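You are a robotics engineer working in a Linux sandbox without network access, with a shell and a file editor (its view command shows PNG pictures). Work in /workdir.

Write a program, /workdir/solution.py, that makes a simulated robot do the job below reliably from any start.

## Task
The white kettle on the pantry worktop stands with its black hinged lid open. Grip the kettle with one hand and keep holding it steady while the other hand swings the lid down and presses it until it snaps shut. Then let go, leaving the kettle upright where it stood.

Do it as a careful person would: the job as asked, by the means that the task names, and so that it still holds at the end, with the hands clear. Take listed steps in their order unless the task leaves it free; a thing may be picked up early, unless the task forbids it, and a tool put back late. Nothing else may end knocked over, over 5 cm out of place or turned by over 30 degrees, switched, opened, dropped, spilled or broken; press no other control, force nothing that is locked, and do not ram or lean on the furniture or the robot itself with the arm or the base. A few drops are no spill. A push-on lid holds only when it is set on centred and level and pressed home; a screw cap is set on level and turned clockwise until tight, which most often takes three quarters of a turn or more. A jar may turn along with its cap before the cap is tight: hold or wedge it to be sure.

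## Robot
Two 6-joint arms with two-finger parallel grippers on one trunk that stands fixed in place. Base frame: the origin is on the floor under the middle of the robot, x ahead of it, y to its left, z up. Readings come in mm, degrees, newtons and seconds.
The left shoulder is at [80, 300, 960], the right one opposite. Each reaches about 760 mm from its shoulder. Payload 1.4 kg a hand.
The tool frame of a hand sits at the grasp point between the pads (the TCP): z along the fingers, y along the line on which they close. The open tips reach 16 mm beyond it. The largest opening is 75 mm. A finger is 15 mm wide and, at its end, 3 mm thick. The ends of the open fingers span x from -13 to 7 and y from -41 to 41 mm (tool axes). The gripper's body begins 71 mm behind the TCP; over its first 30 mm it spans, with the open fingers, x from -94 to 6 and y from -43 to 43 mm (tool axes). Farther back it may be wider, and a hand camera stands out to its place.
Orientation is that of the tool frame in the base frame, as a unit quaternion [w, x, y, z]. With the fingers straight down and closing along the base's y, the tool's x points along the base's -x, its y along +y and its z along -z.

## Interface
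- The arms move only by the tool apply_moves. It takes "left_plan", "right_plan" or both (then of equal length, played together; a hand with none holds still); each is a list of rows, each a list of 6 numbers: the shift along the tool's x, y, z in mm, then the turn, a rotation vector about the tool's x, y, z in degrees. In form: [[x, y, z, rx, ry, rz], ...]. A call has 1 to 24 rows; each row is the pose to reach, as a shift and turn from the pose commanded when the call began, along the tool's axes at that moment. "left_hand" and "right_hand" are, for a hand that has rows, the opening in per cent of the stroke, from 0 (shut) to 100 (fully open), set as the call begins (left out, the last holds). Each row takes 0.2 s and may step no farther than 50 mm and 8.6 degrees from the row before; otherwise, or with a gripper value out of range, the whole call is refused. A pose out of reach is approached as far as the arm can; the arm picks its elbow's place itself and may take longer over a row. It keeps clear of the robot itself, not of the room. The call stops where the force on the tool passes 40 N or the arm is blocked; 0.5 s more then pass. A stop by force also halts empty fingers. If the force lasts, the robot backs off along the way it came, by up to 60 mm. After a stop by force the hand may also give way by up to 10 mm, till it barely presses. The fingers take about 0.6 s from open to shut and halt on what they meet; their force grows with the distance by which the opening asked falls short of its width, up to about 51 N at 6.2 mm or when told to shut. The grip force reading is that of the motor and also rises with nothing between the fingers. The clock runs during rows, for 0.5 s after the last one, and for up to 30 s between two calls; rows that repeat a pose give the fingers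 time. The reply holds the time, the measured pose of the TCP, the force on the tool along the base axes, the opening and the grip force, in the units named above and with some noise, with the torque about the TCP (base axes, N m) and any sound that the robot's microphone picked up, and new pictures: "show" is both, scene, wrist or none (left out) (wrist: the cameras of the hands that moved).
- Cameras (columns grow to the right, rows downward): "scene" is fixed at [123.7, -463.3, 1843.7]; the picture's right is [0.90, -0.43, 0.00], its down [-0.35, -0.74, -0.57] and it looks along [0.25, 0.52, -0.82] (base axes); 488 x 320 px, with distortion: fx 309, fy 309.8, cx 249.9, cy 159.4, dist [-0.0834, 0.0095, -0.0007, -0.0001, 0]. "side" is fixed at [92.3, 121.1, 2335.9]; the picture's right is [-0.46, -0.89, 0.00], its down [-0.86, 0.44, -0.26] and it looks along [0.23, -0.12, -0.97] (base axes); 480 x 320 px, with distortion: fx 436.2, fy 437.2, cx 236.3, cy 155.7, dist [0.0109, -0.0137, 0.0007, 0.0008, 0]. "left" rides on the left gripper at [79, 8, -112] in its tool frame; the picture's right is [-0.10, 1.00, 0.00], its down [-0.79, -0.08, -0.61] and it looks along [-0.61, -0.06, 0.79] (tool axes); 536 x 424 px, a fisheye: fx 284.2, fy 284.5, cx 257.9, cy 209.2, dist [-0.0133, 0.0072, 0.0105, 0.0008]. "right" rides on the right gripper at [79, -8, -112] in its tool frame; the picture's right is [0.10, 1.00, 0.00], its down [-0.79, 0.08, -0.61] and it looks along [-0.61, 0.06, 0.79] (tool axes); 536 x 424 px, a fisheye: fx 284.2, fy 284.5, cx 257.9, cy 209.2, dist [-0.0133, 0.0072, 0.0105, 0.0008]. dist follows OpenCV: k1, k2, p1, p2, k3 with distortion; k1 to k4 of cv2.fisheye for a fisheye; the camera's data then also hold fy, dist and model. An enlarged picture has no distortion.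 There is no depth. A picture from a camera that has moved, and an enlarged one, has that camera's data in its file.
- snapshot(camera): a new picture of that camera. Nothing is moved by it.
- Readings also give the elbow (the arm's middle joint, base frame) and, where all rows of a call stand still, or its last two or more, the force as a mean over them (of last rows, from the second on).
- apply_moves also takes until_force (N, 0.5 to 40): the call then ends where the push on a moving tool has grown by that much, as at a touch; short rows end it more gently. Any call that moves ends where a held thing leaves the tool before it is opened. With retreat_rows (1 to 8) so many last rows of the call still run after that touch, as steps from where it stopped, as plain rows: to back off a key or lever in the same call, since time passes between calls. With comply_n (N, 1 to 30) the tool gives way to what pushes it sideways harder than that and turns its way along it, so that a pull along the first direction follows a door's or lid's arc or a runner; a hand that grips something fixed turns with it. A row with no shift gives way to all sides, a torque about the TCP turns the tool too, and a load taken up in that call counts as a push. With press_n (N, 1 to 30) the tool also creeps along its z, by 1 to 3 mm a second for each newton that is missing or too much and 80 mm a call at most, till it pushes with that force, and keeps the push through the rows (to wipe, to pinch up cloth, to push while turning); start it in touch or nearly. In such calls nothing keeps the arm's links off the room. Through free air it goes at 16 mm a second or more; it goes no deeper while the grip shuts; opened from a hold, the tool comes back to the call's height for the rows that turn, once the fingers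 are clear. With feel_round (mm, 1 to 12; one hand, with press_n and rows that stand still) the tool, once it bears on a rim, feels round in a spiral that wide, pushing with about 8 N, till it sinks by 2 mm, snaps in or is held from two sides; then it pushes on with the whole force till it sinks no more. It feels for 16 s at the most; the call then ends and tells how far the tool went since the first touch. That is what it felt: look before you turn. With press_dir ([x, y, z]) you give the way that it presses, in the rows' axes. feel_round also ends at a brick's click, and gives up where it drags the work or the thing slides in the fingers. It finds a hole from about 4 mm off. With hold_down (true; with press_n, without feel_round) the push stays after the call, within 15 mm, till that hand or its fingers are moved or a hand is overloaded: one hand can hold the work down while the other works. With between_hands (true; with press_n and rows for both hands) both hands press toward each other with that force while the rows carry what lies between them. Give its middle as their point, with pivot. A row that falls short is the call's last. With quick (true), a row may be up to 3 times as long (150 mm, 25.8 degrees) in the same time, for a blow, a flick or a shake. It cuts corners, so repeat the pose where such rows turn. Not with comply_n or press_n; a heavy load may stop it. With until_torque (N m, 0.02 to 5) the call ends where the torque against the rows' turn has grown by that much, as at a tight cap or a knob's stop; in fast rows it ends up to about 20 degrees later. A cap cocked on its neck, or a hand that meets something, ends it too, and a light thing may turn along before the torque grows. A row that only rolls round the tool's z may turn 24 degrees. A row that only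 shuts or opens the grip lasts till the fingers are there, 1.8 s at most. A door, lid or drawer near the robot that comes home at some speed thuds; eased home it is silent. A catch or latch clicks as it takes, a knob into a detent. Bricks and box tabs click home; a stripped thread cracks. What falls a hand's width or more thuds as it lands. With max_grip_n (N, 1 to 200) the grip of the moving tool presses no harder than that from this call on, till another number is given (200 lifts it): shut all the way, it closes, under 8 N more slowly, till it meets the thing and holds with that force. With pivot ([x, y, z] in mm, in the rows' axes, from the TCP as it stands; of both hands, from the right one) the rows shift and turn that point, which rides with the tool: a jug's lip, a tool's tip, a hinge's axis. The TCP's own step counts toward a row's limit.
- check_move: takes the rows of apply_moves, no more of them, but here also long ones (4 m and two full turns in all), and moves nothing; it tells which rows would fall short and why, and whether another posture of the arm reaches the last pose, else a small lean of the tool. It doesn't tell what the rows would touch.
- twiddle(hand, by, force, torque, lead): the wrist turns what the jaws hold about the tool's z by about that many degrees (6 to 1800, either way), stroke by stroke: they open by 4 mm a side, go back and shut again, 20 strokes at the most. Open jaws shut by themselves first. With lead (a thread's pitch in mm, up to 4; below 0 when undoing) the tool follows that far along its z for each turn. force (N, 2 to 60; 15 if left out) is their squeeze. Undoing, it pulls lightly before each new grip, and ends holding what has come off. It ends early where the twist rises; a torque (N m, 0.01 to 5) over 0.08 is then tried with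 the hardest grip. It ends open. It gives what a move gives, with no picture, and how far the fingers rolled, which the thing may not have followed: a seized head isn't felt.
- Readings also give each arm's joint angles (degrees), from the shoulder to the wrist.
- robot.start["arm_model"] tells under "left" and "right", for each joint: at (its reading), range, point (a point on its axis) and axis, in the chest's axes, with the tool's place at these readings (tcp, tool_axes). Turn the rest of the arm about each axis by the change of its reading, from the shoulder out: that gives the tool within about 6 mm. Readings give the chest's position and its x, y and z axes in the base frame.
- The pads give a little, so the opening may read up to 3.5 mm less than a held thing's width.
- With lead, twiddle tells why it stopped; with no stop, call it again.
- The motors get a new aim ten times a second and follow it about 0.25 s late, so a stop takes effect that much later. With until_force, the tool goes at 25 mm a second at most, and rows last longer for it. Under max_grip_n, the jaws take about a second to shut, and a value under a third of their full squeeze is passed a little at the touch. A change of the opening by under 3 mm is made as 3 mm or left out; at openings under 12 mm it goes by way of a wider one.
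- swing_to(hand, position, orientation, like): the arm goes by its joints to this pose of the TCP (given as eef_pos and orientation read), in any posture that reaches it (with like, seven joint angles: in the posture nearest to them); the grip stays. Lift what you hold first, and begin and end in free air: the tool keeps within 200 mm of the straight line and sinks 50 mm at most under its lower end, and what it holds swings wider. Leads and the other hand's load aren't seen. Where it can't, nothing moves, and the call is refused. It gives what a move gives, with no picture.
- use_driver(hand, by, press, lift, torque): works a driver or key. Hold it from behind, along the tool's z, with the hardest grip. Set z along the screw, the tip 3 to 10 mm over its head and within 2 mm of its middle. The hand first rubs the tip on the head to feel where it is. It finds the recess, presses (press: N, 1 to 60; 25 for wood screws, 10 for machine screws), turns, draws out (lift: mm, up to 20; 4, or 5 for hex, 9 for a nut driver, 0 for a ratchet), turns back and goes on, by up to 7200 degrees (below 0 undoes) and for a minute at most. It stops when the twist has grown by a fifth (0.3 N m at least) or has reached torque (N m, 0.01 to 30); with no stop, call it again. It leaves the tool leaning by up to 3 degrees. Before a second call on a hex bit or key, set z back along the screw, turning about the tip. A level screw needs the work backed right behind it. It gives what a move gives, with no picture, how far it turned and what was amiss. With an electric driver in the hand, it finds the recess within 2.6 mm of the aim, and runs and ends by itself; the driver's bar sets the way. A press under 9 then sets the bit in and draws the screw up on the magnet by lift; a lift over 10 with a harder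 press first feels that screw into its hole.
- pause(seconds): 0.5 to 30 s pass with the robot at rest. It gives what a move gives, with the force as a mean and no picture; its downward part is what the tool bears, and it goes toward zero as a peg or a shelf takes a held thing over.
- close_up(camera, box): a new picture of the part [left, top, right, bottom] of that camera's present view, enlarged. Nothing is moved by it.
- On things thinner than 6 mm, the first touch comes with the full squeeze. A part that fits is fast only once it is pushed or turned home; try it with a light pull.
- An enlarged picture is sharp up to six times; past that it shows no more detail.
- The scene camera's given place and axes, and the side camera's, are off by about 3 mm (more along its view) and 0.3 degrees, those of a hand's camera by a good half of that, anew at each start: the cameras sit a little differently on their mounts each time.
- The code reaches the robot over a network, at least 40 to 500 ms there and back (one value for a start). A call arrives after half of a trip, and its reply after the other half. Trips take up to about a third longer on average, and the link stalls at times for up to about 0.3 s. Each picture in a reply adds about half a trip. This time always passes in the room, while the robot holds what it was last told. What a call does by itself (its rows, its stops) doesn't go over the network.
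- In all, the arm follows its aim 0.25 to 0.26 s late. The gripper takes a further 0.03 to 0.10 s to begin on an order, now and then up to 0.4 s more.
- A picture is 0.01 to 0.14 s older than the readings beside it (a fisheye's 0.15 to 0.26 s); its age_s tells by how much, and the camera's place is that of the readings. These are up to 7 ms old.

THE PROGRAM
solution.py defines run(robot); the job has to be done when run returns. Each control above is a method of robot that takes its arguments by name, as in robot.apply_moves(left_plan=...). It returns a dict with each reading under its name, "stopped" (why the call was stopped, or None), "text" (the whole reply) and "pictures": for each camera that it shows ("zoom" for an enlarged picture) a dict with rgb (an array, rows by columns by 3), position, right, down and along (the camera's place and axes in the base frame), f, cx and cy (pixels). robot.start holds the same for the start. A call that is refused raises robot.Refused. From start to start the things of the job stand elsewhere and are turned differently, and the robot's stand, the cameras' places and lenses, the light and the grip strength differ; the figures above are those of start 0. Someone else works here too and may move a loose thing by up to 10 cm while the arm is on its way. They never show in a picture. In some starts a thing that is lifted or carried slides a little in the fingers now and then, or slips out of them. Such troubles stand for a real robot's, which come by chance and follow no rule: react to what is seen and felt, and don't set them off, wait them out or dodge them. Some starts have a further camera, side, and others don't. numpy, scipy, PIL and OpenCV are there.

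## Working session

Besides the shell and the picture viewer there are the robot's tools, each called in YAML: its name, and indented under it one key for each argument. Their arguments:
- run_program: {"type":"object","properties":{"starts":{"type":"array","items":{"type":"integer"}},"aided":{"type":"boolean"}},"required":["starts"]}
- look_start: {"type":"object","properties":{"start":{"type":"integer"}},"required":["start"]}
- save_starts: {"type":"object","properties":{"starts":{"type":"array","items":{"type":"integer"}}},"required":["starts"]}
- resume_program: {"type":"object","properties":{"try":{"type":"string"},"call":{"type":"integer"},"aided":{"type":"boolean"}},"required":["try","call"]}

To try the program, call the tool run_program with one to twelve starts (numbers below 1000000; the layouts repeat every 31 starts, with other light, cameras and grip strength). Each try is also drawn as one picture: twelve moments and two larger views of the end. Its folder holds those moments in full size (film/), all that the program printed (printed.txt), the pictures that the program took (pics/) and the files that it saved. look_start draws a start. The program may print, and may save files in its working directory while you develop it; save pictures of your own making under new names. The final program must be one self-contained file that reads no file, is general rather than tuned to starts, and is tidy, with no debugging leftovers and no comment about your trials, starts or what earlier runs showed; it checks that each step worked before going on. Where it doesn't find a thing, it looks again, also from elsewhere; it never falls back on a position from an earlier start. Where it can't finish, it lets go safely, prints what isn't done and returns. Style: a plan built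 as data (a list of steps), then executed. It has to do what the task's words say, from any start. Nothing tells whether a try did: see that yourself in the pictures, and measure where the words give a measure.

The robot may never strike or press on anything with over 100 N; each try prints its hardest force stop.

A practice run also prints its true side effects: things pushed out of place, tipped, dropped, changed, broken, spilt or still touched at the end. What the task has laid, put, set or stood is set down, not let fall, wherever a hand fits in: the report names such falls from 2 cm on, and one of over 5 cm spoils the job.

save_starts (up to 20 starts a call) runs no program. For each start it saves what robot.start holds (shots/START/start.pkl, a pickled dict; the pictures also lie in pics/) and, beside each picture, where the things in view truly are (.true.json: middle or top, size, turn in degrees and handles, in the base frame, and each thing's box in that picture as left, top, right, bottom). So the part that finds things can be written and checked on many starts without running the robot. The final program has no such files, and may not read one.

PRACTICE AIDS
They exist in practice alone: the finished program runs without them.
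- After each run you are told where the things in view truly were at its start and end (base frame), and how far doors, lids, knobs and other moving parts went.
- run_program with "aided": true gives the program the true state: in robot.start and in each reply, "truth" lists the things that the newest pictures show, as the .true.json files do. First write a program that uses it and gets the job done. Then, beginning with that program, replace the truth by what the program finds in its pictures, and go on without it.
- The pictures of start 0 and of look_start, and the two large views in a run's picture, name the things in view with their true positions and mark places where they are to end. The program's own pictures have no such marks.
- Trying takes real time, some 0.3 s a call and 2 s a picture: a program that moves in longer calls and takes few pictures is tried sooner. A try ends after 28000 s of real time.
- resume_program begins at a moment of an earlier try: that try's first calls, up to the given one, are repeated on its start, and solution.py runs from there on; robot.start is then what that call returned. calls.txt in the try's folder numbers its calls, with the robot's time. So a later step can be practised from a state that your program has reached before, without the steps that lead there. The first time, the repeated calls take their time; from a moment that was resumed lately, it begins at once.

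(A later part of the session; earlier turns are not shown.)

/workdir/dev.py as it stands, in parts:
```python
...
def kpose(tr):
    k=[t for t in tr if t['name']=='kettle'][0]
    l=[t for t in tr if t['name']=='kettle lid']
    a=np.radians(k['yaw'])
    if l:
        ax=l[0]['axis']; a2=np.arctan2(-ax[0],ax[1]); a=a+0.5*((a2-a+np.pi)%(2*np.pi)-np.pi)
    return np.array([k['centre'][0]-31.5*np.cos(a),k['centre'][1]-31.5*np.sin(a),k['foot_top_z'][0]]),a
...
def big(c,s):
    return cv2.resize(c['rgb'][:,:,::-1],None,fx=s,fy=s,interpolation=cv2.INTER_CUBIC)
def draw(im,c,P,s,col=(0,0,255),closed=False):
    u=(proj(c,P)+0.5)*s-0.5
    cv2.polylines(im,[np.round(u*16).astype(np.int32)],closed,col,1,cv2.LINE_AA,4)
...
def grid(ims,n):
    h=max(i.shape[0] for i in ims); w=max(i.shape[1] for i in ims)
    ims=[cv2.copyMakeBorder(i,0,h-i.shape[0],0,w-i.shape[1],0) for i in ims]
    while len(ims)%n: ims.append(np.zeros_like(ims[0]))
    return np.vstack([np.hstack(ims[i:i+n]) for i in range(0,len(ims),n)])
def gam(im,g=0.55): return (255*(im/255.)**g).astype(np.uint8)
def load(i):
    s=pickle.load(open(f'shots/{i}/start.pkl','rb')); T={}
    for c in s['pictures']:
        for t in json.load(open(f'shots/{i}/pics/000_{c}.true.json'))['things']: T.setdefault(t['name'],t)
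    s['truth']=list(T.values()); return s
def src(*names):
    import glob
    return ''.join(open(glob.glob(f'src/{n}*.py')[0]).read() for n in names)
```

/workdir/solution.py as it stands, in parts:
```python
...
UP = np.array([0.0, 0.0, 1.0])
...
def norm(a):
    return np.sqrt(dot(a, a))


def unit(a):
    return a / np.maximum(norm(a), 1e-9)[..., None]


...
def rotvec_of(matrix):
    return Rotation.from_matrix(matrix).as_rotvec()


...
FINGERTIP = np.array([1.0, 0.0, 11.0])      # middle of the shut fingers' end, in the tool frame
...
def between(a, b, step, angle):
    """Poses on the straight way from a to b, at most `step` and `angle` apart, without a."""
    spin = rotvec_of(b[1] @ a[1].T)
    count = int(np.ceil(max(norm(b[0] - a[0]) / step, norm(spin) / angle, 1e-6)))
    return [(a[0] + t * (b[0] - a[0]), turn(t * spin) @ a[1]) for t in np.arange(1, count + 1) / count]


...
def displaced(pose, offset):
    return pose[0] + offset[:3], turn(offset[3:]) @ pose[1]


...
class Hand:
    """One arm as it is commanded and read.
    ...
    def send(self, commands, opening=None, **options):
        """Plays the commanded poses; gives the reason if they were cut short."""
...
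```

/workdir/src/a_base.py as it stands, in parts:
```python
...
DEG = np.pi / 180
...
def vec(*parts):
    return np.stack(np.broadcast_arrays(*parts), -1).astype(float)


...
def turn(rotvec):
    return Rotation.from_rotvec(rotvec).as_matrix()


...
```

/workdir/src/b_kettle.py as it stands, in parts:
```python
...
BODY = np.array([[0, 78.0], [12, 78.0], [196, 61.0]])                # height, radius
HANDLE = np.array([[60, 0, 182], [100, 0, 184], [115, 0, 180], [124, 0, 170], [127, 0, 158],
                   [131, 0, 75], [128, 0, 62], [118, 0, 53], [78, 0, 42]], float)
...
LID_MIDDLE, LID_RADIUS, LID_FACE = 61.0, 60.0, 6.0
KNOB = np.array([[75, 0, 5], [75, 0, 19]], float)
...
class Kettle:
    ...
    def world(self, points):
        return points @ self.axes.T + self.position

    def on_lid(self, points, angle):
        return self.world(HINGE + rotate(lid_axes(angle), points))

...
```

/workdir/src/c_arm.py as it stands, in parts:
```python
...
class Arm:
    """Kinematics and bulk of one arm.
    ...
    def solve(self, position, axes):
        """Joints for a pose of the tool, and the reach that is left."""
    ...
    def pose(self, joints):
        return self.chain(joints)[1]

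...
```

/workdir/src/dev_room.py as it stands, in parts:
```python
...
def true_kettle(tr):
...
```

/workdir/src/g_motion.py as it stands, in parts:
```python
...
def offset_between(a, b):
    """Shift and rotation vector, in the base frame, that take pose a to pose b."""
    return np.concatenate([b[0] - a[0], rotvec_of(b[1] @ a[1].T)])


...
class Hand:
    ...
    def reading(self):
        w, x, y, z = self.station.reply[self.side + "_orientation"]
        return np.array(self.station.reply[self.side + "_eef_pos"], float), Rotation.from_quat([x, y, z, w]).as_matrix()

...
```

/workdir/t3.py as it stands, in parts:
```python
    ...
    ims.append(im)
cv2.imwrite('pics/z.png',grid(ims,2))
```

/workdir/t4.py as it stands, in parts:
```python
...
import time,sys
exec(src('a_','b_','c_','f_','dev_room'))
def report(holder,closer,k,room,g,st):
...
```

View /workdir/runs/005_start10/film.png

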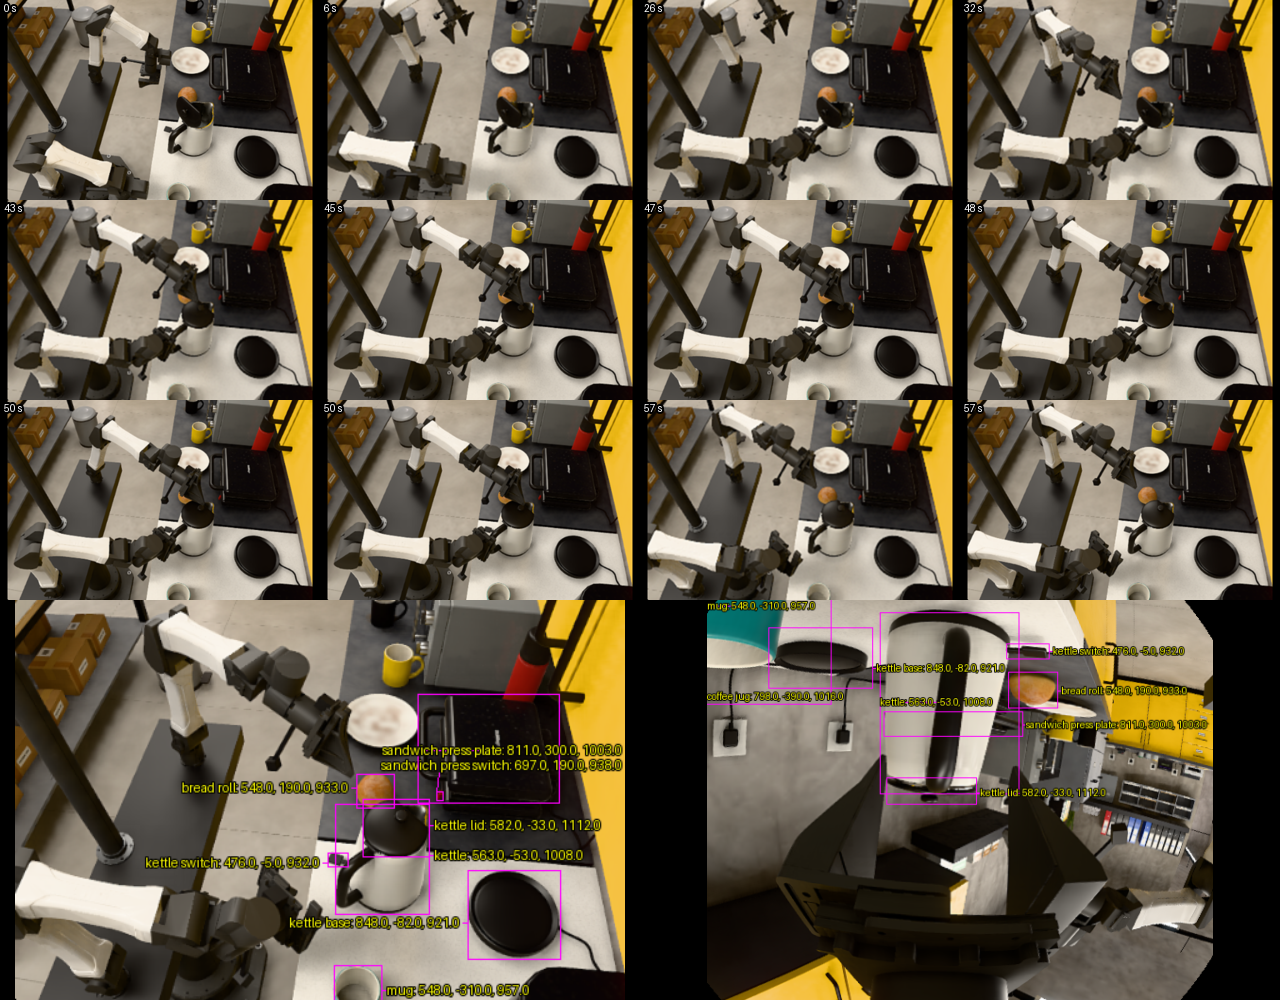

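```bash
cd /workdir; head -14 runs/005_start10/printed.txt | cut -c1-150; python3 - <<'E'
import pickle
L=pickle.load(open('runs/005_start10/log.pkl','rb'))['log']
for i,e in enumerate(L):
    if e['tag'] in('a70','a-9') and e['name']=='apply_moves': print(i,e['tag'],{k:v for k,v in e['r'].items() if k not in('pictures','truth','text')}); 
print([e['r']['text'] for e in L if e['tag']=='a70'][0])
E
```

```text
ready sag [ 2.9 -0.8 -1.2] [0.1 0.6 0.2] off [ 2.9 -0.8 -1.2] F [-1.6 -1.  -4.1] op 75.0 lid 81.9 
ready sag [ 1.3 -0.4 -2.8] [-0.   0.6 -0.4] off [ 1.3 -0.4 -2.8] F [ 0.1  2.2 -2.8] op 75.0 lid 81.9 
route gap 72
pre sag [-0.4 -1.7  2.3] [-0.3 -0.4 -0.3] off [-0.4 -1.7  2.3] F [ 2.5 -0.3  3.5] op 70.0 lid 81.9 
pre2 sag [-1.  -0.6  1.4] [-0.4 -0.4 -0.1] off [-1.  -0.6  1.4] F [-0.1 -1.6  0.6] op 70.0 lid 81.9 
app50 sag [-2.3 -0.8 -2.4] [-0.1  0.1  0.3] off [-2.3 -0.8 -2.4] F [-0.4 -2.1  0.1] op 70.0 lid 81.9 
app0 sag [-2.  -1.6 -1.9] [0.1 0.2 0.3] off [-2.  -1.6 -1.9] F [-7.7 -2.8 -3.2] op 70.0 lid 81.9 
shut sag [-2.  -1.6 -1.9] [0.1 0.2 0.3] off [-2.  -0.3 -0.8] F [-2.4 -1.3 -0.9] op 23.2 lid 81.8 ["right joints allow a turn about the tool's z of: [1
shut sag [-2.  -1.6 -1.9] [0.1 0.2 0.3] off [-2.  -0.3 -0.8] F [-2.4 -1.3 -0.9] op 23.2 lid 81.8 
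route gap 61
lidpre sag [-1.1  0.5  5.4] [-0.5 -0.7  0. ] off [-1.1  0.5  5.4] F [-1.6  2.5 -1. ] op 0.0 lid 81.8 
behind sag [-3.6 -0.8  2.4] [-0.5 -0.   0.2] off [-3.6 -0.8  2.4] F [-4.4  4.1 -4.8] op 0.0 lid 81.8 
a82 sag [-3.6 -0.8  2.4] [-0.5 -0.   0.2] off [-2.6  0.1  2.1] F [-5.1  4.4 -4.1] op 0.0 lid 24.0 ["left joints allow a turn about the tool's z of: [1
a70 sag [-3.6 -0.8  2.4] [-0.5 -0.   0.2] off [-3.2  0.2  1.6] F [-3.2  1.8 -2.4] op 0.0 lid 2.9 ["left joints allow a turn about the tool's z of: [14
27 a70 {'stopped': None, 't': 39.7, 'left_eef_pos': [526.2, -35.3, 1201.5], 'left_orientation': [0.552, -0.016, 0.791, -0.264], 'left_ft_force': [-3.2, 1.8, -2.4], 'left_ft_torque': [-0.02, 0.02, 0.07], 'left_opening': 0.0, 'left_finger_force': 40.9, 'left_joint angles': [37.1, 21.6, 0.0, 60.1, 23.2, 102.3, 30.0], 'left_elbow': [153.3, 229.0, 1204.9], 'right_eef_pos': [497.0, -122.5, 1027.5], 'right_orientation': [0.489, -0.339, 0.77, 0.23], 'right_ft_force': [-2.6, -1.4, 0.0], 'right_ft_torque': [0.3, -0.01, -0.04], 'right_opening': 23.0, 'right_finger_force': 27.0, 'right_joint angles': [12.3, 6.0, 0.0, 109.0, 4.8, 57.0, -15.8], 'right_elbow': [106.0, -290.1, 1223.0], "left joints allow a turn about the tool's z of": [140.0, -80.0], 'chest position': [0.0, 0.1, 960.1], 'chest axes': [[1.0, 0.0, 0.0], [0.0, 1.0, 0.0], [0.0, 0.0, 1.0]]}
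37 a-9 {'stopped': None, 't': 50.4, 'left_eef_pos': [582.5, 9.9, 1150.0], 'left_orientation': [0.595, -0.008, 0.747, -0.296], 'left_ft_force': [4.8, -2.4, 5.4], 'left_ft_torque': [-0.02, -0.02, 0.06], 'left_opening': 0.0, 'left_finger_force': 41.3, 'left_joint angles': [27.6, 20.1, 0.0, 81.8, -5.2, 91.6, 27.2], 'left_elbow': [157.9, 248.8, 1208.0], 'right_eef_pos': [497.0, -122.6, 1027.5], 'right_orientation': [0.488, -0.338, 0.771, 0.231], 'right_ft_force': [-2.0, 0.1, -0.1], 'right_ft_torque': [0.23, 0.04, -0.04], 'right_opening': 23.0, 'right_finger_force': 27.0, 'right_joint angles': [12.3, 6.0, 0.0, 108.9, 4.9, 57.0, -15.7], 'right_elbow': [107.1, -290.0, 1223.0], "left joints allow a turn about the tool's z of": [140.0, -90.0], 'chest position': [-0.1, 0.1, 960.1], 'chest axes': [[1.0, 0.0, 0.0001], [0.0, 1.0, 0.0], [-0.0001, 0.0, 1.0]]}
38 a-9 {'stopped': None, 't': 51.8, 'left_eef_pos': [559.8, 1.0, 1176.0], 'left_orientation': [0.558, -0.007, 0.785, -0.268], 'left_ft_force': [-6.6, 4.8, -5.4], 'left_ft_torque': [-0.11, -0.09, -0.06], 'left_opening': 0.0, 'left_finger_force': 41.8, 'left_joint angles': [30.3, 20.5, 0.0, 68.7, 14.2, 95.0, 27.4], 'left_elbow': [157.3, 243.0, 1207.2], 'right_eef_pos': [496.9, -122.6, 1027.5], 'right_orientation': [0.488, -0.337, 0.771, 0.231], 'right_ft_force': [-2.0, 0.2, -0.3], 'right_ft_torque': [0.3, 0.01, -0.09], 'right_opening': 23.0, 'right_finger_force': 27.3, 'right_joint angles': [12.3, 6.0, 0.0, 108.9, 4.9, 57.0, -15.6], 'right_elbow': [107.1, -290.0, 1223.0], "left joints allow a turn about the tool's z of": [140.0, -90.0], 'chest position': [0.0, 0.1, 960.1], 'chest axes': [[1.0, 0.0, 0.0], [0.0, 1.0, 0.0], [0.0, 0.0, 1.0]]}
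t: 39.7
left_eef_pos: [526.2, -35.3, 1201.5]
left_orientation: [0.552, -0.016, 0.791, -0.264]
left_ft_force: [-3.2, 1.8, -2.4]
left_ft_torque: [-0.02, 0.02, 0.07]
left_opening: 0.0
left_finger_force: 40.9
left_joint angles: [37.1, 21.6, 0.0, 60.1, 23.2, 102.3, 30.0]
left_elbow: [153.3, 229.0, 1204.9]
right_eef_pos: [497.0, -122.5, 1027.5]
right_orientation: [0.489, -0.339, 0.77, 0.23]
right_ft_force: [-2.6, -1.4, 0.0]
right_ft_torque: [0.3, -0.01, -0.04]
right_opening: 23.0
right_finger_force: 27.0
right_joint angles: [12.3, 6.0, 0.0, 109.0, 4.8, 57.0, -15.8]
right_elbow: [106.0, -290.1, 1223.0]
left joints allow a turn about the tool's z of: [140.0, -80.0]
chest position: [0.0, 0.1, 960.1]
chest axes: [[1.0, 0.0, 0.0], [0.0, 1.0, 0.0], [0.0, 0.0, 1.0]]
```

```bash
cd /workdir
cat > t5.py <<'E'
from dev import *
exec(src('a_','b_','c_','f_','g_','dev_room'))
D=pickle.load(open('runs/005_start10/log.pkl','rb')); L=D['log']; k=true_kettle(D['start']['truth'])
def outline(im,c,s,k,ang):
    t=np.linspace(0,2*np.pi,60)
    for z,r in BODY: draw(im,c,k.world(vec(r*np.cos(t),r*np.sin(t),z)),s,(0,255,0))
    draw(im,c,k.world(HANDLE),s,(0,255,0)); draw(im,c,k.on_lid(vec(LID_MIDDLE+LID_RADIUS*np.cos(t),LID_RADIUS*np.sin(t),0),ang),s,(0,255,255)); draw(im,c,k.on_lid(KNOB,ang),s,(0,0,255))
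ims=[]
for i,e in enumerate(L):
    P=e['r'].get('pictures') or {}
    for n,c in P.items():
        if (e['tag'],n) in (('ready','left'),('pre2','right'),('app0','right'),('lidpre','left'),('behind','left'),('a25','left')):
            ang=[t for t in e['r']['truth'] if t['name']=='kettle lid'][0]['now']*DEG
            im=gam(big(c,1.1),.7); outline(im,c,1.1,k,ang); cv2.putText(im,f"{i} {e['tag']}",(5,20),0,.6,(0,0,255),2); ims.append(im)
cv2.imwrite('pics/z.png',grid(ims,3))
# stiffness
arm=Arm('left',D['start'])
def rd(r,s):
    w,x,y,z=r[s+'_orientation']; return np.array(r[s+'_eef_pos']),Rotation.from_quat([x,y,z,w]).as_matrix()
cmd=rd(D['start'],'left')
for i,e in enumerate(L):
    if 'left_plan' in e['kw']:
        row=np.array(e['kw']['left_plan'][-1]); cmd=(cmd[0]+cmd[1]@row[:3],cmd[1]@turn(row[3:]*DEG))
        q=arm.solve(*rd(e['r'],'left'))[0]; qc=arm.solve(*cmd)[0]; p=arm.pose(q)
        J=np.array([offset_between(p,arm.pose(q+1e-5*np.eye(6)[j]))/1e-5 for j in range(6)]); J[:,:3]/=1000
        tau=-J@np.concatenate([e['r']['left_ft_force'],e['r']['left_ft_torque']])
        if i>18: print(i,e['tag'],'dq',((qc-q)/DEG).round(1),'tau',tau.round(2),'z',round(p[0][2],1))
E
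python3 t5.py
```

```text
19 shut dq [-0.1 -0.5 -0.5  0.4  0.5 -0.3] tau [-0.32  1.12 -2.04 -1.35 -0.1  -0.17] z 1221.5
20 shut dq [-0.  -0.5 -0.3  0.5  0.2 -0.1] tau [-0.24  0.05 -0.55 -0.47 -0.07 -0.08] z 1220.7
21 shut dq [ 0.1 -0.4  0.1  0.4 -0.2 -0.1] tau [-0.35 -0.35 -0.39 -0.43 -0.14 -0.04] z 1219.7
23 lidpre dq [ 0.4 -0.9 -1.3  0.9 -0.5  0.2] tau [ 0.3   1.38 -2.7  -1.98 -0.07 -0.14] z 1197.0
24 lidpre dq [ 0.4 -0.6 -0.5  0.1 -0.6  0.6] tau [-0.19  1.17 -2.19 -1.64 -0.16 -0.17] z 1202.1
26 a82 dq [ 0.2 -0.5 -0.4  0.1 -0.2  0.5] tau [-0.21  0.59 -1.85 -1.54 -0.13 -0.15] z 1204.2
27 a70 dq [ 0.3 -0.4  0.1 -0.7 -0.5  0.5] tau [ 0.16  0.46 -1.12 -0.9  -0.02 -0.03] z 1201.5
28 a55 dq [ 0.2 -0.3  0.9 -0.9 -0.4  0.1] tau [ 0.65 -1.39  2.32  1.61  0.18  0.21] z 1197.9
29 a40 dq [ 0.1  0.   0.9 -0.8 -0.1  0.3] tau [ 0.55 -0.97  0.92  0.46  0.13  0.11] z 1181.7
30 a25 dq [ 0.2  0.3  0.9 -0.9 -0.2  0.4] tau [ 0.3  -1.2   2.27  1.48  0.02  0.19] z 1160.7
31 a12 dq [ 0.3  0.5  1.8  0.5 -0.2  0.5] tau [ 0.1  -1.17  2.4   1.54 -0.08  0.17] z 1153.4
32 a6 dq [ 0.5  0.1  1.6  2.  -0.3  0.5] tau [-0.19 -1.64  2.43  1.41 -0.15  0.18] z 1152.2
33 a3 dq [ 0.5  0.   1.9  2.3 -0.4  0.6] tau [ 0.4  -1.87  2.71  1.56  0.02  0.16] z 1151.8
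34 a0 dq [ 0.3 -0.1  1.8  3.1  0.3  0.6] tau [ 0.26 -1.4   2.46  1.45 -0.01  0.23] z 1151.1
35 a-3 dq [ 0.4 -0.5  1.7  3.5  0.2  0.6] tau [ 0.85 -1.47  2.56  1.47  0.16  0.18] z 1150.9
36 a-6 dq [ 0.4 -0.7  1.7  4.   0.3  0.6] tau [ 0.71 -2.11  2.82  1.57  0.14  0.18] z 1150.5
37 a-9 dq [ 0.4 -0.7  2.2  4.3  0.1  0.6] tau [-0.2  -2.13  2.97  1.65 -0.15  0.14] z 1150.0
38 a-9 dq [-0.1 -0.8 -0.8  0.6  0.2 -0.2] tau [-0.37  1.15 -2.66 -1.85 -0.03 -0.15] z 1176.0
41 up dq [ 0.1  0.6  0.7  0.2 -0.2 -0.5] tau [-0.23 -0.87  2.17  1.49 -0.06  0.07] z 1195.9
```

View /workdir/pics/z.png

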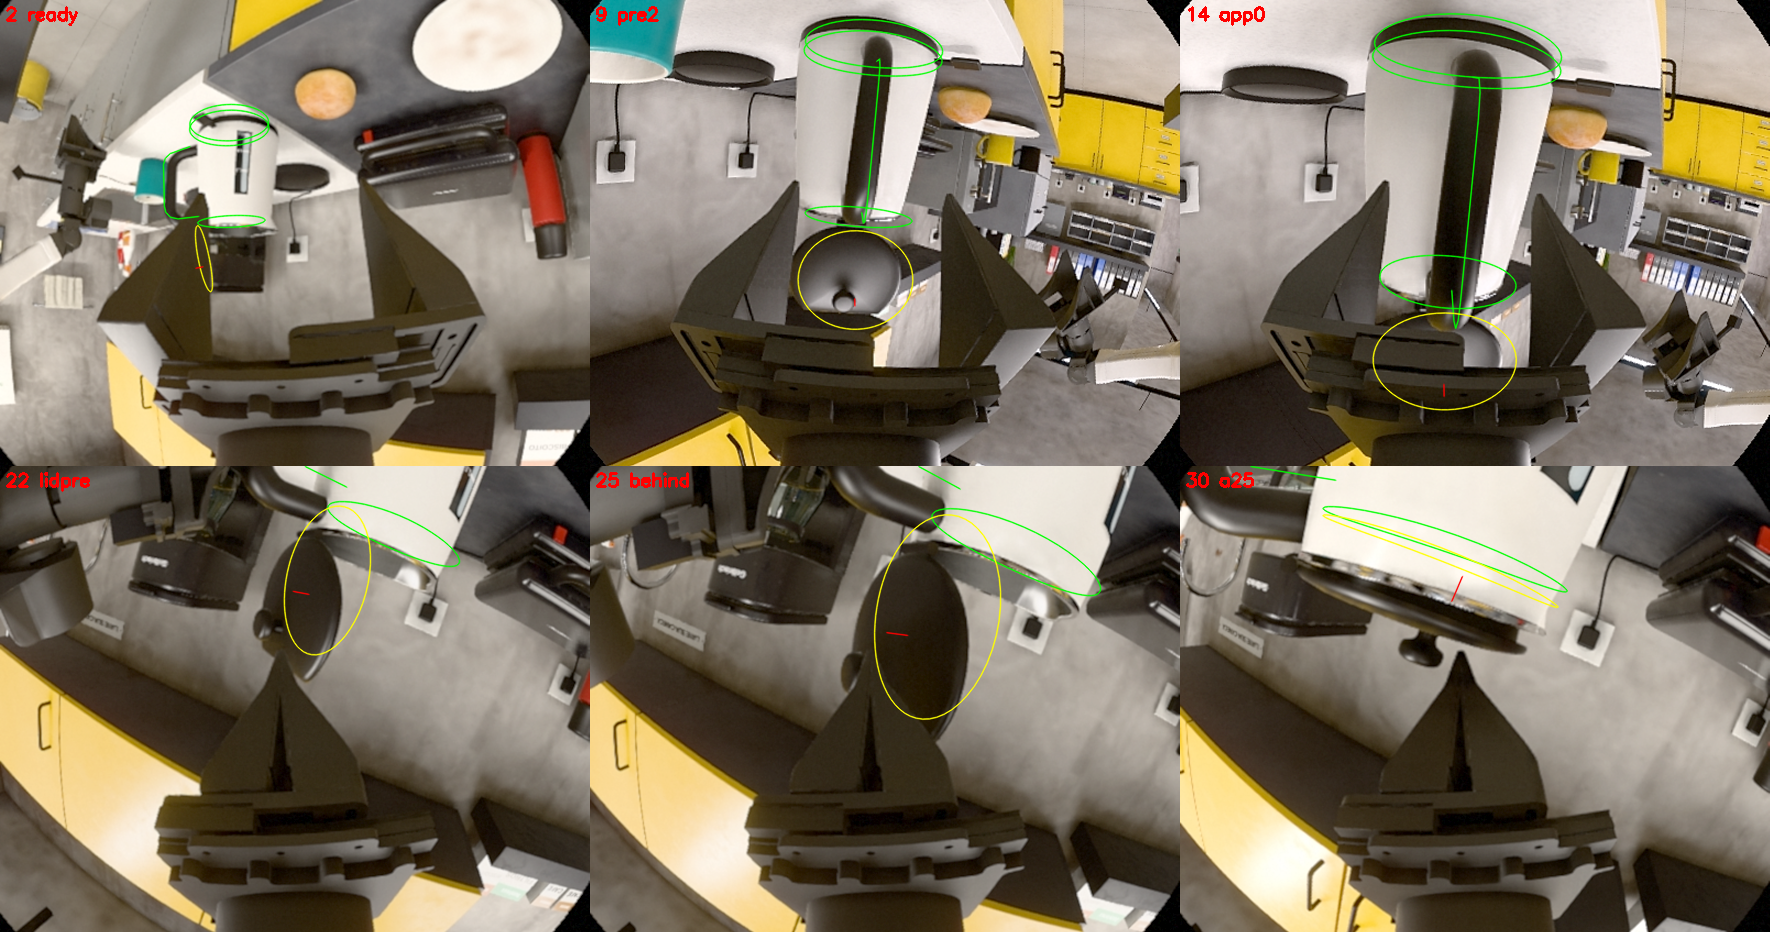

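```bash
cd /workdir
sed -n '30,40p' runs/005_start10/calls.txt | cut -c1-100; cat > src/dev_exp2.py <<'E'
import pickle
def run(robot):
    r=robot.start; print([k for k in r if k in('arm_model','truth')])
    def show(tag,r):
        l=[t['now'] for t in r.get('truth',[]) if t['name']=='kettle lid']
        extra=[x for x in r['text'].split('\n') if not x.startswith(('left_','right_','chest','t:','left joints'))]
        print(tag,r['t'],r['left_eef_pos'],r['left_joint angles'],r['left_ft_force'],l,r['stopped'],extra)
    show('start',r)
    for n in (8,15,25,25):
        w,x,y,z=r['left_orientation']; R=Rotation.from_quat([x,y,z,w]).as_matrix()
        r=robot.apply_moves(left_plan=[[0]*6]*20,press_n=n,press_dir=list(map(float,-R[2])),show='scene'); show(n,r)
    r=robot.pause(seconds=1); show('pause',r)
E
cat src/a_*.py src/dev_exp2.py > solution.py
```

```text
30 42.7 s apply_moves
31 44.1 s apply_moves
32 45.3 s apply_moves
33 46.3 s apply_moves
34 47.1 s apply_moves
35 47.9 s apply_moves
36 48.8 s apply_moves
37 49.6 s apply_moves
38 50.4 s apply_moves
39 51.8 s apply_moves
40 51.9 s snapshot
```

resume_program:
  try: "runs/005_start10"
  call: 33
  aided: true

```text
start 10: the program ran to its end; ended at 67 s after 5 calls; force stops 0; side effects: kettle is still touched; kettle lid is still touched; picture: runs/006_start10/film.png
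truly, at the start (base frame, mm): kettle middle [562.0, -53.0, 1008.0], turned -133.0 degrees; kettle lid middle [548.0, -69.0, 1166.0], turned to 81.9 degrees (shut 0.0, open 82.0); mug middle [548.0, -310.0, 957.0], turned -72.0 degrees; bread roll middle [548.0, 190.0, 933.0]; side plate middle [548.0, 430.0, 920.0], turned 0.0 degrees; teaspoon middle [528.0, -480.0, 917.0], turned 10.0 degrees; kettle switch middle [476.0, -4.0, 932.0], turned to -0.0 degrees (shut 0.0, open 14.0); sandwich press switch middle [697.0, 190.0, 938.0], turned to -7.0 degrees (shut -7.0, open 7.0); pantry unit cupboard door middle [477.0, -228.0, 515.0], turned to 0.0 degrees (shut 0.0, open 94.0); mug middle [601.0, 620.0, 957.0], turned 0.0 degrees; snack cupboard second door middle [457.0, 330.0, 480.0], turned to 0.0 degrees (shut 0.0, open 92.0)
truly, at the end (base frame, mm): kettle middle [561.0, -52.0, 1008.0], turned -132.0 degrees; kettle lid middle [580.0, -32.0, 1109.0], turned to -0.0 degrees (shut 0.0, open 82.0); kettle switch middle [473.0, -5.0, 932.0], turned to 0.0 degrees (shut 0.0, open 14.0); mug middle [548.0, -310.0, 957.0], turned -72.0 degrees; bread roll middle [548.0, 190.0, 933.0]; sandwich press switch middle [697.0, 190.0, 938.0], turned to -7.0 degrees (shut -7.0, open 7.0); kettle base middle [848.0, -82.0, 921.0], turned -90.0 degrees; teaspoon middle [528.0, -480.0, 917.0], turned 10.0 degrees; sandwich press plate middle [811.0, 300.0, 1003.0], turned to -0.0 degrees (shut 0.0, open 100.0); coffee jug middle [798.0, -390.0, 1016.0], turned -180.0 degrees; sandwich press middle [834.0, 300.0, 944.0], turned -90.0 degrees; side plate middle [548.0, 430.0, 920.0], turned 0.0 degrees
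truly, parts that move: kettle lid turns from 0 (shut) to 82 (open) degrees: 81.9 at the start, -0 to 81.9 on the way, -0 at the end; kettle switch turns from 0 (shut) to 14 (open) degrees: -0 at the start, -0 to -0 on the way, 0 at the end; sandwich press switch turns from -7 (shut) to 7 (open) degrees: -7 at the start, -7 to -7 on the way, -7 at the end; pantry unit cupboard door turns from 0 (shut) to 94 (open) degrees: 0 at the start, 0 to 0 on the way, 0 at the end; snack cupboard second door turns from 0 (shut) to 92 (open) degrees: 0 at the start, 0 to 0 on the way, 0 at the end; coffee machine switch turns from -7 (shut) to 7 (open) degrees: -7 at the start, -7 to -7 on the way, -7 at the end; sandwich press plate turns from 0 (shut) to 100 (open) degrees: -0 at the start, -0 to -0 on the way, -0 at the end
['truth', 'arm_model']
start 46.3 [579.2, 9.2, 1152.3] [28.0, 20.9, 0.0, 76.6, 2.9, 92.6, 27.2] [3.9, -3.1, 5.0] [2.7] None []
8 50.9 [580.7, 9.0, 1148.5] [27.9, 19.0, 0.0, 86.8, -12.6, 92.3, 27.3] [7.7, -4.2, 7.0] [2.4] None []
15 55.5 [574.5, 12.0, 1144.9] [27.9, 17.7, 0.0, 99.6, -34.6, 92.4, 27.3] [2.8, -4.3, 11.5] [1.9] None []
25 60.6 [551.2, 30.7, 1146.3] [27.6, 17.3, 0.0, 114.4, -63.2, 93.3, 27.7] [-5.4, 2.8, 0.1] [-0.0] stopped in row 20 (left hand): the arm was blocked; the commanded pose is now the measured one ['heard: click', 'stops so far: 1', 'stopped in row 20 (left hand): the arm was blocked; the commanded pose is now the measured one']
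25 65.2 [543.1, 36.7, 1132.4] [27.6, 24.9, 0.0, 118.8, -85.6, 93.8, 28.0] [1.4, 0.3, 6.8] [-0.0] None ['stops so far: 1']
pause 66.9 [543.0, 36.7, 1132.4] [27.6, 24.9, 0.0, 118.8, -85.6, 93.8, 28.0] [1.0, -1.3, 8.2] [-0.0] None ['stops so far: 1']
```

```bash
cd /workdir
cat > src/dev_exp2.py <<'E'
import pickle
K=np.array([80,80,80,10,10,10.])
def run(robot):
    class S:
        reply=dict(robot.start)
        def call(name,**kw):
            r=getattr(robot,name)(**kw); S.reply={**S.reply,**r}; return r
    h=Hand(S,'left'); arm=h.arm
    def show(tag):
        r=S.reply
        l=[t['now'] for t in r.get('truth',[]) if t['name']=='kettle lid']
        extra=[x for x in r['text'].split('\n') if not x.startswith(('left_','right_','chest','t:','left joints'))]
        print(tag,r['left_eef_pos'],r['left_joint angles'],r['left_ft_force'],l,extra)
    h.command=(np.array([579.2,9.2,1152.3])-[2.5,-6.3,20.7],h.reading[1])
    h.command=displaced(h.command,np.concatenate([np.zeros(3),np.zeros(3)]))
    D=pickle.load(open('/workdir/runs/005_start10/log.pkl','rb')) if False else None
    h.command=CMD
    q=h.joints; p=arm.pose(q)
    J=np.array([offset_between(p,arm.pose(q+1e-5*np.eye(6)[j]))/1e-5 for j in range(6)])
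    tipo=p[1]@FINGERTIP
    Jt=(J[:,:3]+np.cross(J[:,3:],tipo))/1000
    per=Jt@(-UP)/K; print('deg/N',(per/DEG).round(2))
    for F in range(2,32,2):
        cmd=arm.pose(q+F*per)
        stop=h.send(between(h.command,cmd,8,2*DEG),show='scene'); show(F)
        if stop or 'click' in S.reply['text']: break
    S.call('pause',seconds=1); show('pause')
E
python3 - <<'E'
from dev import *
exec(src('a_'))
D=pickle.load(open('runs/005_start10/log.pkl','rb')); L=D['log']
w,x,y,z=D['start']['left_orientation']; cmd=np.array(D['start']['left_eef_pos']),Rotation.from_quat([x,y,z,w]).as_matrix()
for e in L[:33]:
    if 'left_plan' in e['kw']:
        row=np.array(e['kw']['left_plan'][-1]); cmd=(cmd[0]+cmd[1]@row[:3],cmd[1]@turn(row[3:]*DEG))
open('src/dev_exp2.py','a').write(f"CMD=(np.array({cmd[0].tolist()}),np.array({cmd[1].tolist()}))\n")
E
cat src/a_*.py src/b_*.py src/c_*.py src/f_*.py src/g_*.py src/dev_exp2.py > solution.py
```

```text
(no output)
```

resume_program:
  try: "runs/005_start10"
  call: 33
  aided: true

```text
start 10: the program ran to its end; ended at 57 s after 8 calls; force stops 0; side effects: kettle lid is still touched; kettle is still touched; picture: runs/007_start10/film.png
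truly, at the start (base frame, mm): kettle middle [562.0, -53.0, 1008.0], turned -133.0 degrees; kettle lid middle [548.0, -69.0, 1166.0], turned to 81.9 degrees (shut 0.0, open 82.0); mug middle [548.0, -310.0, 957.0], turned -72.0 degrees; bread roll middle [548.0, 190.0, 933.0]; side plate middle [548.0, 430.0, 920.0], turned 0.0 degrees; teaspoon middle [528.0, -480.0, 917.0], turned 10.0 degrees; kettle switch middle [476.0, -4.0, 932.0], turned to -0.0 degrees (shut 0.0, open 14.0); sandwich press switch middle [697.0, 190.0, 938.0], turned to -7.0 degrees (shut -7.0, open 7.0); pantry unit cupboard door middle [477.0, -228.0, 515.0], turned to 0.0 degrees (shut 0.0, open 94.0); mug middle [601.0, 620.0, 957.0], turned 0.0 degrees; snack cupboard second door middle [457.0, 330.0, 480.0], turned to 0.0 degrees (shut 0.0, open 92.0)
truly, at the end (base frame, mm): kettle middle [563.0, -53.0, 1008.0], turned -133.0 degrees; kettle lid middle [582.0, -33.0, 1109.0], turned to -0.0 degrees (shut 0.0, open 82.0); kettle switch middle [476.0, -5.0, 932.0], turned to 0.0 degrees (shut 0.0, open 14.0); mug middle [548.0, -310.0, 957.0], turned -72.0 degrees; bread roll middle [548.0, 190.0, 933.0]; sandwich press switch middle [697.0, 190.0, 938.0], turned to -7.0 degrees (shut -7.0, open 7.0); kettle base middle [848.0, -82.0, 921.0], turned -90.0 degrees; teaspoon middle [528.0, -480.0, 917.0], turned 10.0 degrees; sandwich press plate middle [811.0, 300.0, 1003.0], turned to -0.0 degrees (shut 0.0, open 100.0); coffee jug middle [798.0, -390.0, 1016.0], turned -180.0 degrees; sandwich press middle [834.0, 300.0, 944.0], turned -90.0 degrees; coffee machine switch middle [743.0, -448.0, 928.0], turned to -7.0 degrees (shut -7.0, open 7.0)
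truly, parts that move: kettle lid turns from 0 (shut) to 82 (open) degrees: 81.9 at the start, -0 to 81.9 on the way, -0 at the end; kettle switch turns from 0 (shut) to 14 (open) degrees: -0 at the start, -0 to -0 on the way, 0 at the end; sandwich press switch turns from -7 (shut) to 7 (open) degrees: -7 at the start, -7 to -7 on the way, -7 at the end; pantry unit cupboard door turns from 0 (shut) to 94 (open) degrees: 0 at the start, 0 to 0 on the way, 0 at the end; snack cupboard second door turns from 0 (shut) to 92 (open) degrees: 0 at the start, 0 to 0 on the way, 0 at the end; sandwich press plate turns from 0 (shut) to 100 (open) degrees: -0 at the start, -0 to -0 on the way, -0 at the end; coffee machine switch turns from -7 (shut) to 7 (open) degrees: -7 at the start, -7 to -7 on the way, -7 at the end
deg/N [-0.   -0.42  0.35  1.38  0.01  0.11]
2 [578.6, 8.1, 1151.8] [28.2, 20.9, 0.0, 76.6, 2.9, 92.6, 27.3] [-2.8, 1.5, 0.1] [2.7] []
4 [578.7, 8.4, 1150.8] [28.1, 21.0, 0.0, 76.7, 3.1, 92.6, 27.3] [2.8, -2.2, 5.3] [2.6] []
6 [578.0, 7.5, 1149.1] [28.2, 20.9, 0.0, 76.9, 3.0, 92.6, 27.4] [3.7, -3.0, 5.9] [2.4] []
8 [578.0, 7.7, 1147.1] [28.2, 21.1, 0.0, 76.8, 3.3, 92.6, 27.4] [-0.6, 0.2, 7.0] [2.2] []
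10 [577.5, 7.8, 1144.3] [28.2, 21.1, 0.0, 77.1, 3.4, 92.5, 27.4] [-2.5, 1.8, 7.6] [2.1] []
12 [577.4, 7.5, 1143.0] [28.2, 21.0, 0.0, 77.4, 3.1, 92.5, 27.4] [3.2, -1.1, 12.0] [1.8] []
14 [577.5, 7.8, 1138.7] [28.1, 21.4, 0.0, 77.0, 4.1, 92.3, 27.2] [-0.5, -1.5, 11.8] [-0.0] ['heard: click']
pause [577.5, 7.8, 1138.6] [28.1, 21.4, 0.0, 77.0, 4.1, 92.3, 27.2] [-0.7, 0.4, 11.9] [-0.0] []
```

```bash
cd /workdir
python3 - <<'E'
p='src/dev_exp2.py'; s=open(p).read()
s=s.replace("range(2,32,2)","[6,10,14,18,22,25,28,31,34]").replace("if stop or 'click' in S.reply['text']: break","if stop: break").replace(",show='scene'","")
s=s.replace("    for F in [6","""    def check(poses):
        o,ax=h.command
        rows=[[*((p - o) @ ax), *np.degrees(rotvec_of(ax.T @ r))] for p, r in poses]
        r=robot.check_move(left_plan=np.round(rows,2).tolist()); print('check',r['text'],[k for k in r])
    check([arm.pose(q+F*per) for F in range(2,50,4)])
    pr=np.array(S.reply['right_eef_pos']); check(between(h.command,(pr+[-80,-80,60],h.command[1]),20,1))
    for F in [6""")
s=s.replace("    S.call('pause',seconds=1); show('pause')","    S.call('pause',seconds=1); show('pause')\n    h.send([arm.pose(q+f*per) for f in np.arange(F-2,-1,-2)],show='scene'); show('released')")
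open(p,'w').write(s)
E
cat src/a_*.py src/b_*.py src/c_*.py src/f_*.py src/g_*.py src/dev_exp2.py > solution.py
```

```text
(no output)
```

resume_program:
  try: "runs/005_start10"
  call: 33
  aided: true

```text
start 10: the program crashed; ended at 56 s after 8 calls; force stops 0; side effects: kettle lid is still touched; kettle is still touched; picture: runs/008_start10/film.png
truly, at the start (base frame, mm): kettle middle [562.0, -53.0, 1008.0], turned -133.0 degrees; kettle lid middle [548.0, -69.0, 1166.0], turned to 81.9 degrees (shut 0.0, open 82.0); mug middle [548.0, -310.0, 957.0], turned -72.0 degrees; bread roll middle [548.0, 190.0, 933.0]; side plate middle [548.0, 430.0, 920.0], turned 0.0 degrees; teaspoon middle [528.0, -480.0, 917.0], turned 10.0 degrees; kettle switch middle [476.0, -4.0, 932.0], turned to -0.0 degrees (shut 0.0, open 14.0); sandwich press switch middle [697.0, 190.0, 938.0], turned to -7.0 degrees (shut -7.0, open 7.0); pantry unit cupboard door middle [477.0, -228.0, 515.0], turned to 0.0 degrees (shut 0.0, open 94.0); mug middle [601.0, 620.0, 957.0], turned 0.0 degrees; snack cupboard second door middle [457.0, 330.0, 480.0], turned to 0.0 degrees (shut 0.0, open 92.0)
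truly, at the end (base frame, mm): kettle middle [563.0, -53.0, 1008.0], turned -133.0 degrees; kettle lid middle [582.0, -33.0, 1109.0], turned to -0.0 degrees (shut 0.0, open 82.0); kettle switch middle [476.0, -5.0, 932.0], turned to 0.0 degrees (shut 0.0, open 14.0); mug middle [548.0, -310.0, 957.0], turned -72.0 degrees; bread roll middle [548.0, 190.0, 933.0]; sandwich press switch middle [697.0, 190.0, 938.0], turned to -7.0 degrees (shut -7.0, open 7.0); kettle base middle [848.0, -82.0, 921.0], turned -90.0 degrees; teaspoon middle [528.0, -480.0, 917.0], turned 10.0 degrees; sandwich press plate middle [811.0, 300.0, 1003.0], turned to -0.0 degrees (shut 0.0, open 100.0); coffee jug middle [798.0, -390.0, 1016.0], turned -180.0 degrees; sandwich press middle [834.0, 300.0, 944.0], turned -90.0 degrees; coffee machine switch middle [743.0, -448.0, 928.0], turned to -7.0 degrees (shut -7.0, open 7.0)
truly, parts that move: kettle lid turns from 0 (shut) to 82 (open) degrees: 81.9 at the start, -0 to 81.9 on the way, -0 at the end; kettle switch turns from 0 (shut) to 14 (open) degrees: -0 at the start, -0 to -0 on the way, 0 at the end; sandwich press switch turns from -7 (shut) to 7 (open) degrees: -7 at the start, -7 to -7 on the way, -7 at the end; pantry unit cupboard door turns from 0 (shut) to 94 (open) degrees: 0 at the start, 0 to 0 on the way, 0 at the end; snack cupboard second door turns from 0 (shut) to 92 (open) degrees: 0 at the start, 0 to 0 on the way, 0 at the end; sandwich press plate turns from 0 (shut) to 100 (open) degrees: -0 at the start, -0 to -0 on the way, -0 at the end; coffee machine switch turns from -7 (shut) to 7 (open) degrees: -7 at the start, -7 to -7 on the way, -7 at the end
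deg/N [-0.   -0.42  0.35  1.38  0.01  0.11]
check every row is in reach ['stopped', 'text', 'every row is in reach', 'truth', 'pictures']
check left hand would fall short: row 14 (row 14: the arm would meet the other arm; short by 18.0 mm and 0.0 degrees; no clear posture reaches the last pose from here) ['stopped', 'text', 'left hand would fall short', 'truth', 'pictures']
6 [578.2, 8.1, 1148.9] [28.1, 20.9, 0.0, 77.2, 2.6, 92.3, 27.3] [0.1, 0.0, 5.0] [2.4] []
10 [577.9, 7.7, 1144.3] [28.1, 21.1, 0.0, 77.0, 3.5, 92.2, 27.3] [-0.9, 0.2, 8.8] [2.0] []
14 [577.8, 7.2, 1138.5] [28.1, 21.4, 0.0, 77.1, 4.0, 92.2, 27.4] [-2.2, 0.8, 10.0] [-0.0] ['heard: click']
18 [579.2, 6.9, 1147.4] [28.1, 21.0, 0.0, 77.7, 1.4, 92.2, 27.5] [-5.9, 3.0, -3.3] [-0.0] ['stops so far: 1', 'stopped in row 6 (left hand): the arm was blocked; the commanded pose is now the measured one']
pause [578.9, 7.1, 1147.6] [28.1, 21.0, 0.0, 77.6, 1.7, 92.3, 27.4] [-5.3, 3.1, -3.6] [-0.0] ['stops so far: 1']
Traceback (most recent call last):
  File "solution.py", line 561, in run
    h.send([arm.pose(q+f*per) for f in np.arange(F-2,-1,-2)],show='scene'); show('released')
    ~~~~~~^^^^^^^^^^^^^^^^^^^^^^^^^^^^^^^^^^^^^^^^^^^^^^^^^^^^^^^^^^^^^^^^
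  File "solution.py", line 497, in send
    stopped = self.station.call("apply_moves", **options)["stopped"]
              ~~~~~~~~~~~~~~~~~^^^^^^^^^^^^^^^^^^^^^^^^^^
  File "solution.py", line 534, in call
    r=getattr(robot,name)(**kw); S.reply={**S.reply,**r}; return r
Refused: row 1 steps farther than a row can; nothing moved
```

```bash
cd /workdir; python3 - <<'E'
p='src/dev_exp2.py'; s=open(p).read()
a=s.index("    def check(poses):"); b=s.index("CMD=(np")
s=s[:a]+'''    def trial(name,levels,step,direction=-UP,**kw):
        per=Jt@direction/K; last=0
        h.send(between(h.command,arm.pose(q),8,2*DEG))
        for F in levels:
            fs=np.arange(last+step,F+1e-6,step); last=F
            stop=h.send([arm.pose(q+f*per) for f in fs],**kw)
            if stop:
                import re
                f=fs[int(re.search(r'row (\\d+)',stop).group(1))-1]; o=offset_between(arm.pose(q),arm.pose(q+f*per))
                print(name,'stop at',f,'dq',(f*per/DEG).round(1),'mm',norm(o[:3]).round(),'deg',(norm(o[3:])/DEG).round(1),stop[-70:-45]); return
        show(name+' ok')
        h.send([arm.pose(q+f*per) for f in np.arange(F-2,-1,-2)])
    trial('small',[4,8,12]+list(range(13,27)),1)
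    trial('one',[24],1)
    trial('slow',[8,16,24],0.5)
    trial('fast',[27],3)
    ahead=unit(p[1][:,2]*[1,1,0])
    trial('tilted',[8,12,14,16,18,20,22,24,26],1,unit(-UP+0.35*ahead))
'''+s[b:]
open(p,'w').write(s)
E
cat src/a_*.py src/b_*.py src/c_*.py src/f_*.py src/g_*.py src/dev_exp2.py > solution.py
```

```text
(no output)
```

resume_program:
  try: "runs/005_start10"
  call: 33
  aided: true

```text
start 10: the program ran to its end; ended at 83 s after 23 calls; force stops 0; side effects: kettle lid is still touched; kettle is still touched; picture: runs/009_start10/film.png
truly, at the start (base frame, mm): kettle middle [562.0, -53.0, 1008.0], turned -133.0 degrees; kettle lid middle [548.0, -69.0, 1166.0], turned to 81.9 degrees (shut 0.0, open 82.0); mug middle [548.0, -310.0, 957.0], turned -72.0 degrees; bread roll middle [548.0, 190.0, 933.0]; side plate middle [548.0, 430.0, 920.0], turned 0.0 degrees; teaspoon middle [528.0, -480.0, 917.0], turned 10.0 degrees; kettle switch middle [476.0, -4.0, 932.0], turned to -0.0 degrees (shut 0.0, open 14.0); sandwich press switch middle [697.0, 190.0, 938.0], turned to -7.0 degrees (shut -7.0, open 7.0); pantry unit cupboard door middle [477.0, -228.0, 515.0], turned to 0.0 degrees (shut 0.0, open 94.0); mug middle [601.0, 620.0, 957.0], turned 0.0 degrees; snack cupboard second door middle [457.0, 330.0, 480.0], turned to 0.0 degrees (shut 0.0, open 92.0)
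truly, at the end (base frame, mm): kettle middle [563.0, -54.0, 1008.0], turned -133.0 degrees; kettle lid middle [582.0, -34.0, 1109.0], turned to -0.0 degrees (shut 0.0, open 82.0); kettle switch middle [476.0, -5.0, 932.0], turned to 0.0 degrees (shut 0.0, open 14.0); mug middle [548.0, -310.0, 957.0], turned -72.0 degrees; bread roll middle [548.0, 190.0, 933.0]; sandwich press switch middle [697.0, 190.0, 938.0], turned to -7.0 degrees (shut -7.0, open 7.0); kettle base middle [848.0, -82.0, 921.0], turned -90.0 degrees; teaspoon middle [528.0, -480.0, 917.0], turned 10.0 degrees; sandwich press plate middle [811.0, 300.0, 1003.0], turned to -0.0 degrees (shut 0.0, open 100.0); coffee jug middle [798.0, -390.0, 1016.0], turned -180.0 degrees; sandwich press middle [834.0, 300.0, 944.0], turned -90.0 degrees; coffee machine switch middle [743.0, -448.0, 928.0], turned to -7.0 degrees (shut -7.0, open 7.0)
truly, parts that move: kettle lid turns from 0 (shut) to 82 (open) degrees: 81.9 at the start, -0 to 81.9 on the way, -0 at the end; kettle switch turns from 0 (shut) to 14 (open) degrees: -0 at the start, -0 to -0 on the way, 0 at the end; sandwich press switch turns from -7 (shut) to 7 (open) degrees: -7 at the start, -7 to -7 on the way, -7 at the end; pantry unit cupboard door turns from 0 (shut) to 94 (open) degrees: 0 at the start, 0 to 0 on the way, 0 at the end; snack cupboard second door turns from 0 (shut) to 92 (open) degrees: 0 at the start, 0 to 0 on the way, 0 at the end; sandwich press plate turns from 0 (shut) to 100 (open) degrees: -0 at the start, -0 to -0 on the way, -0 at the end; coffee machine switch turns from -7 (shut) to 7 (open) degrees: -7 at the start, -7 to -7 on the way, -7 at the end
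deg/N [-0.   -0.42  0.35  1.38  0.01  0.11]
small stop at 18.0 dq [-0.  -7.6  6.3 24.8  0.2  2.1] mm 214.0 deg 38.9 hand): the arm was blocke
one stop at 24.0 dq [ -0.  -10.1   8.4  33.1   0.3   2.8] mm 276.0 deg 51.8 hand): the arm was blocke
slow stop at 16.0 dq [-0.  -6.7  5.6 22.1  0.2  1.8] mm 192.0 deg 34.5 hand): the arm was blocke
fast stop at 27.0 dq [ -0.  -11.3   9.5  37.2   0.4   3.1] mm 305.0 deg 58.3 hand): the arm was blocke
tilted stop at 18.0 dq [ 0.2 -7.9  5.7 20.6  0.9  1.8] mm 199.0 deg 34.4 hand): the arm was blocke
```

```bash
cd /workdir
cat > t6.py <<'E'
from dev import *
D=pickle.load(open('runs/005_start10/log.pkl','rb')); L=D['log']
g=lambda i,n:L[i]['r']['pictures'][n]
ims=[gam(big(g(30,'left'),3),.5)[100:640,250:1150], gam(big(g(22,'left'),3),.5)[80:620,500:1400]]
z=pickle.load(open('runs/004_start18/zooms.pkl','rb')); ims.append(gam(big(z['scene'],1.7),.6))
z=pickle.load(open('runs/004_start10/zooms.pkl','rb')); ims.append(gam(big(z['side'],1.7),.6))
cv2.imwrite('pics/z.png',grid(ims,2))
E
python3 t6.py
```

```text
(no output)
```

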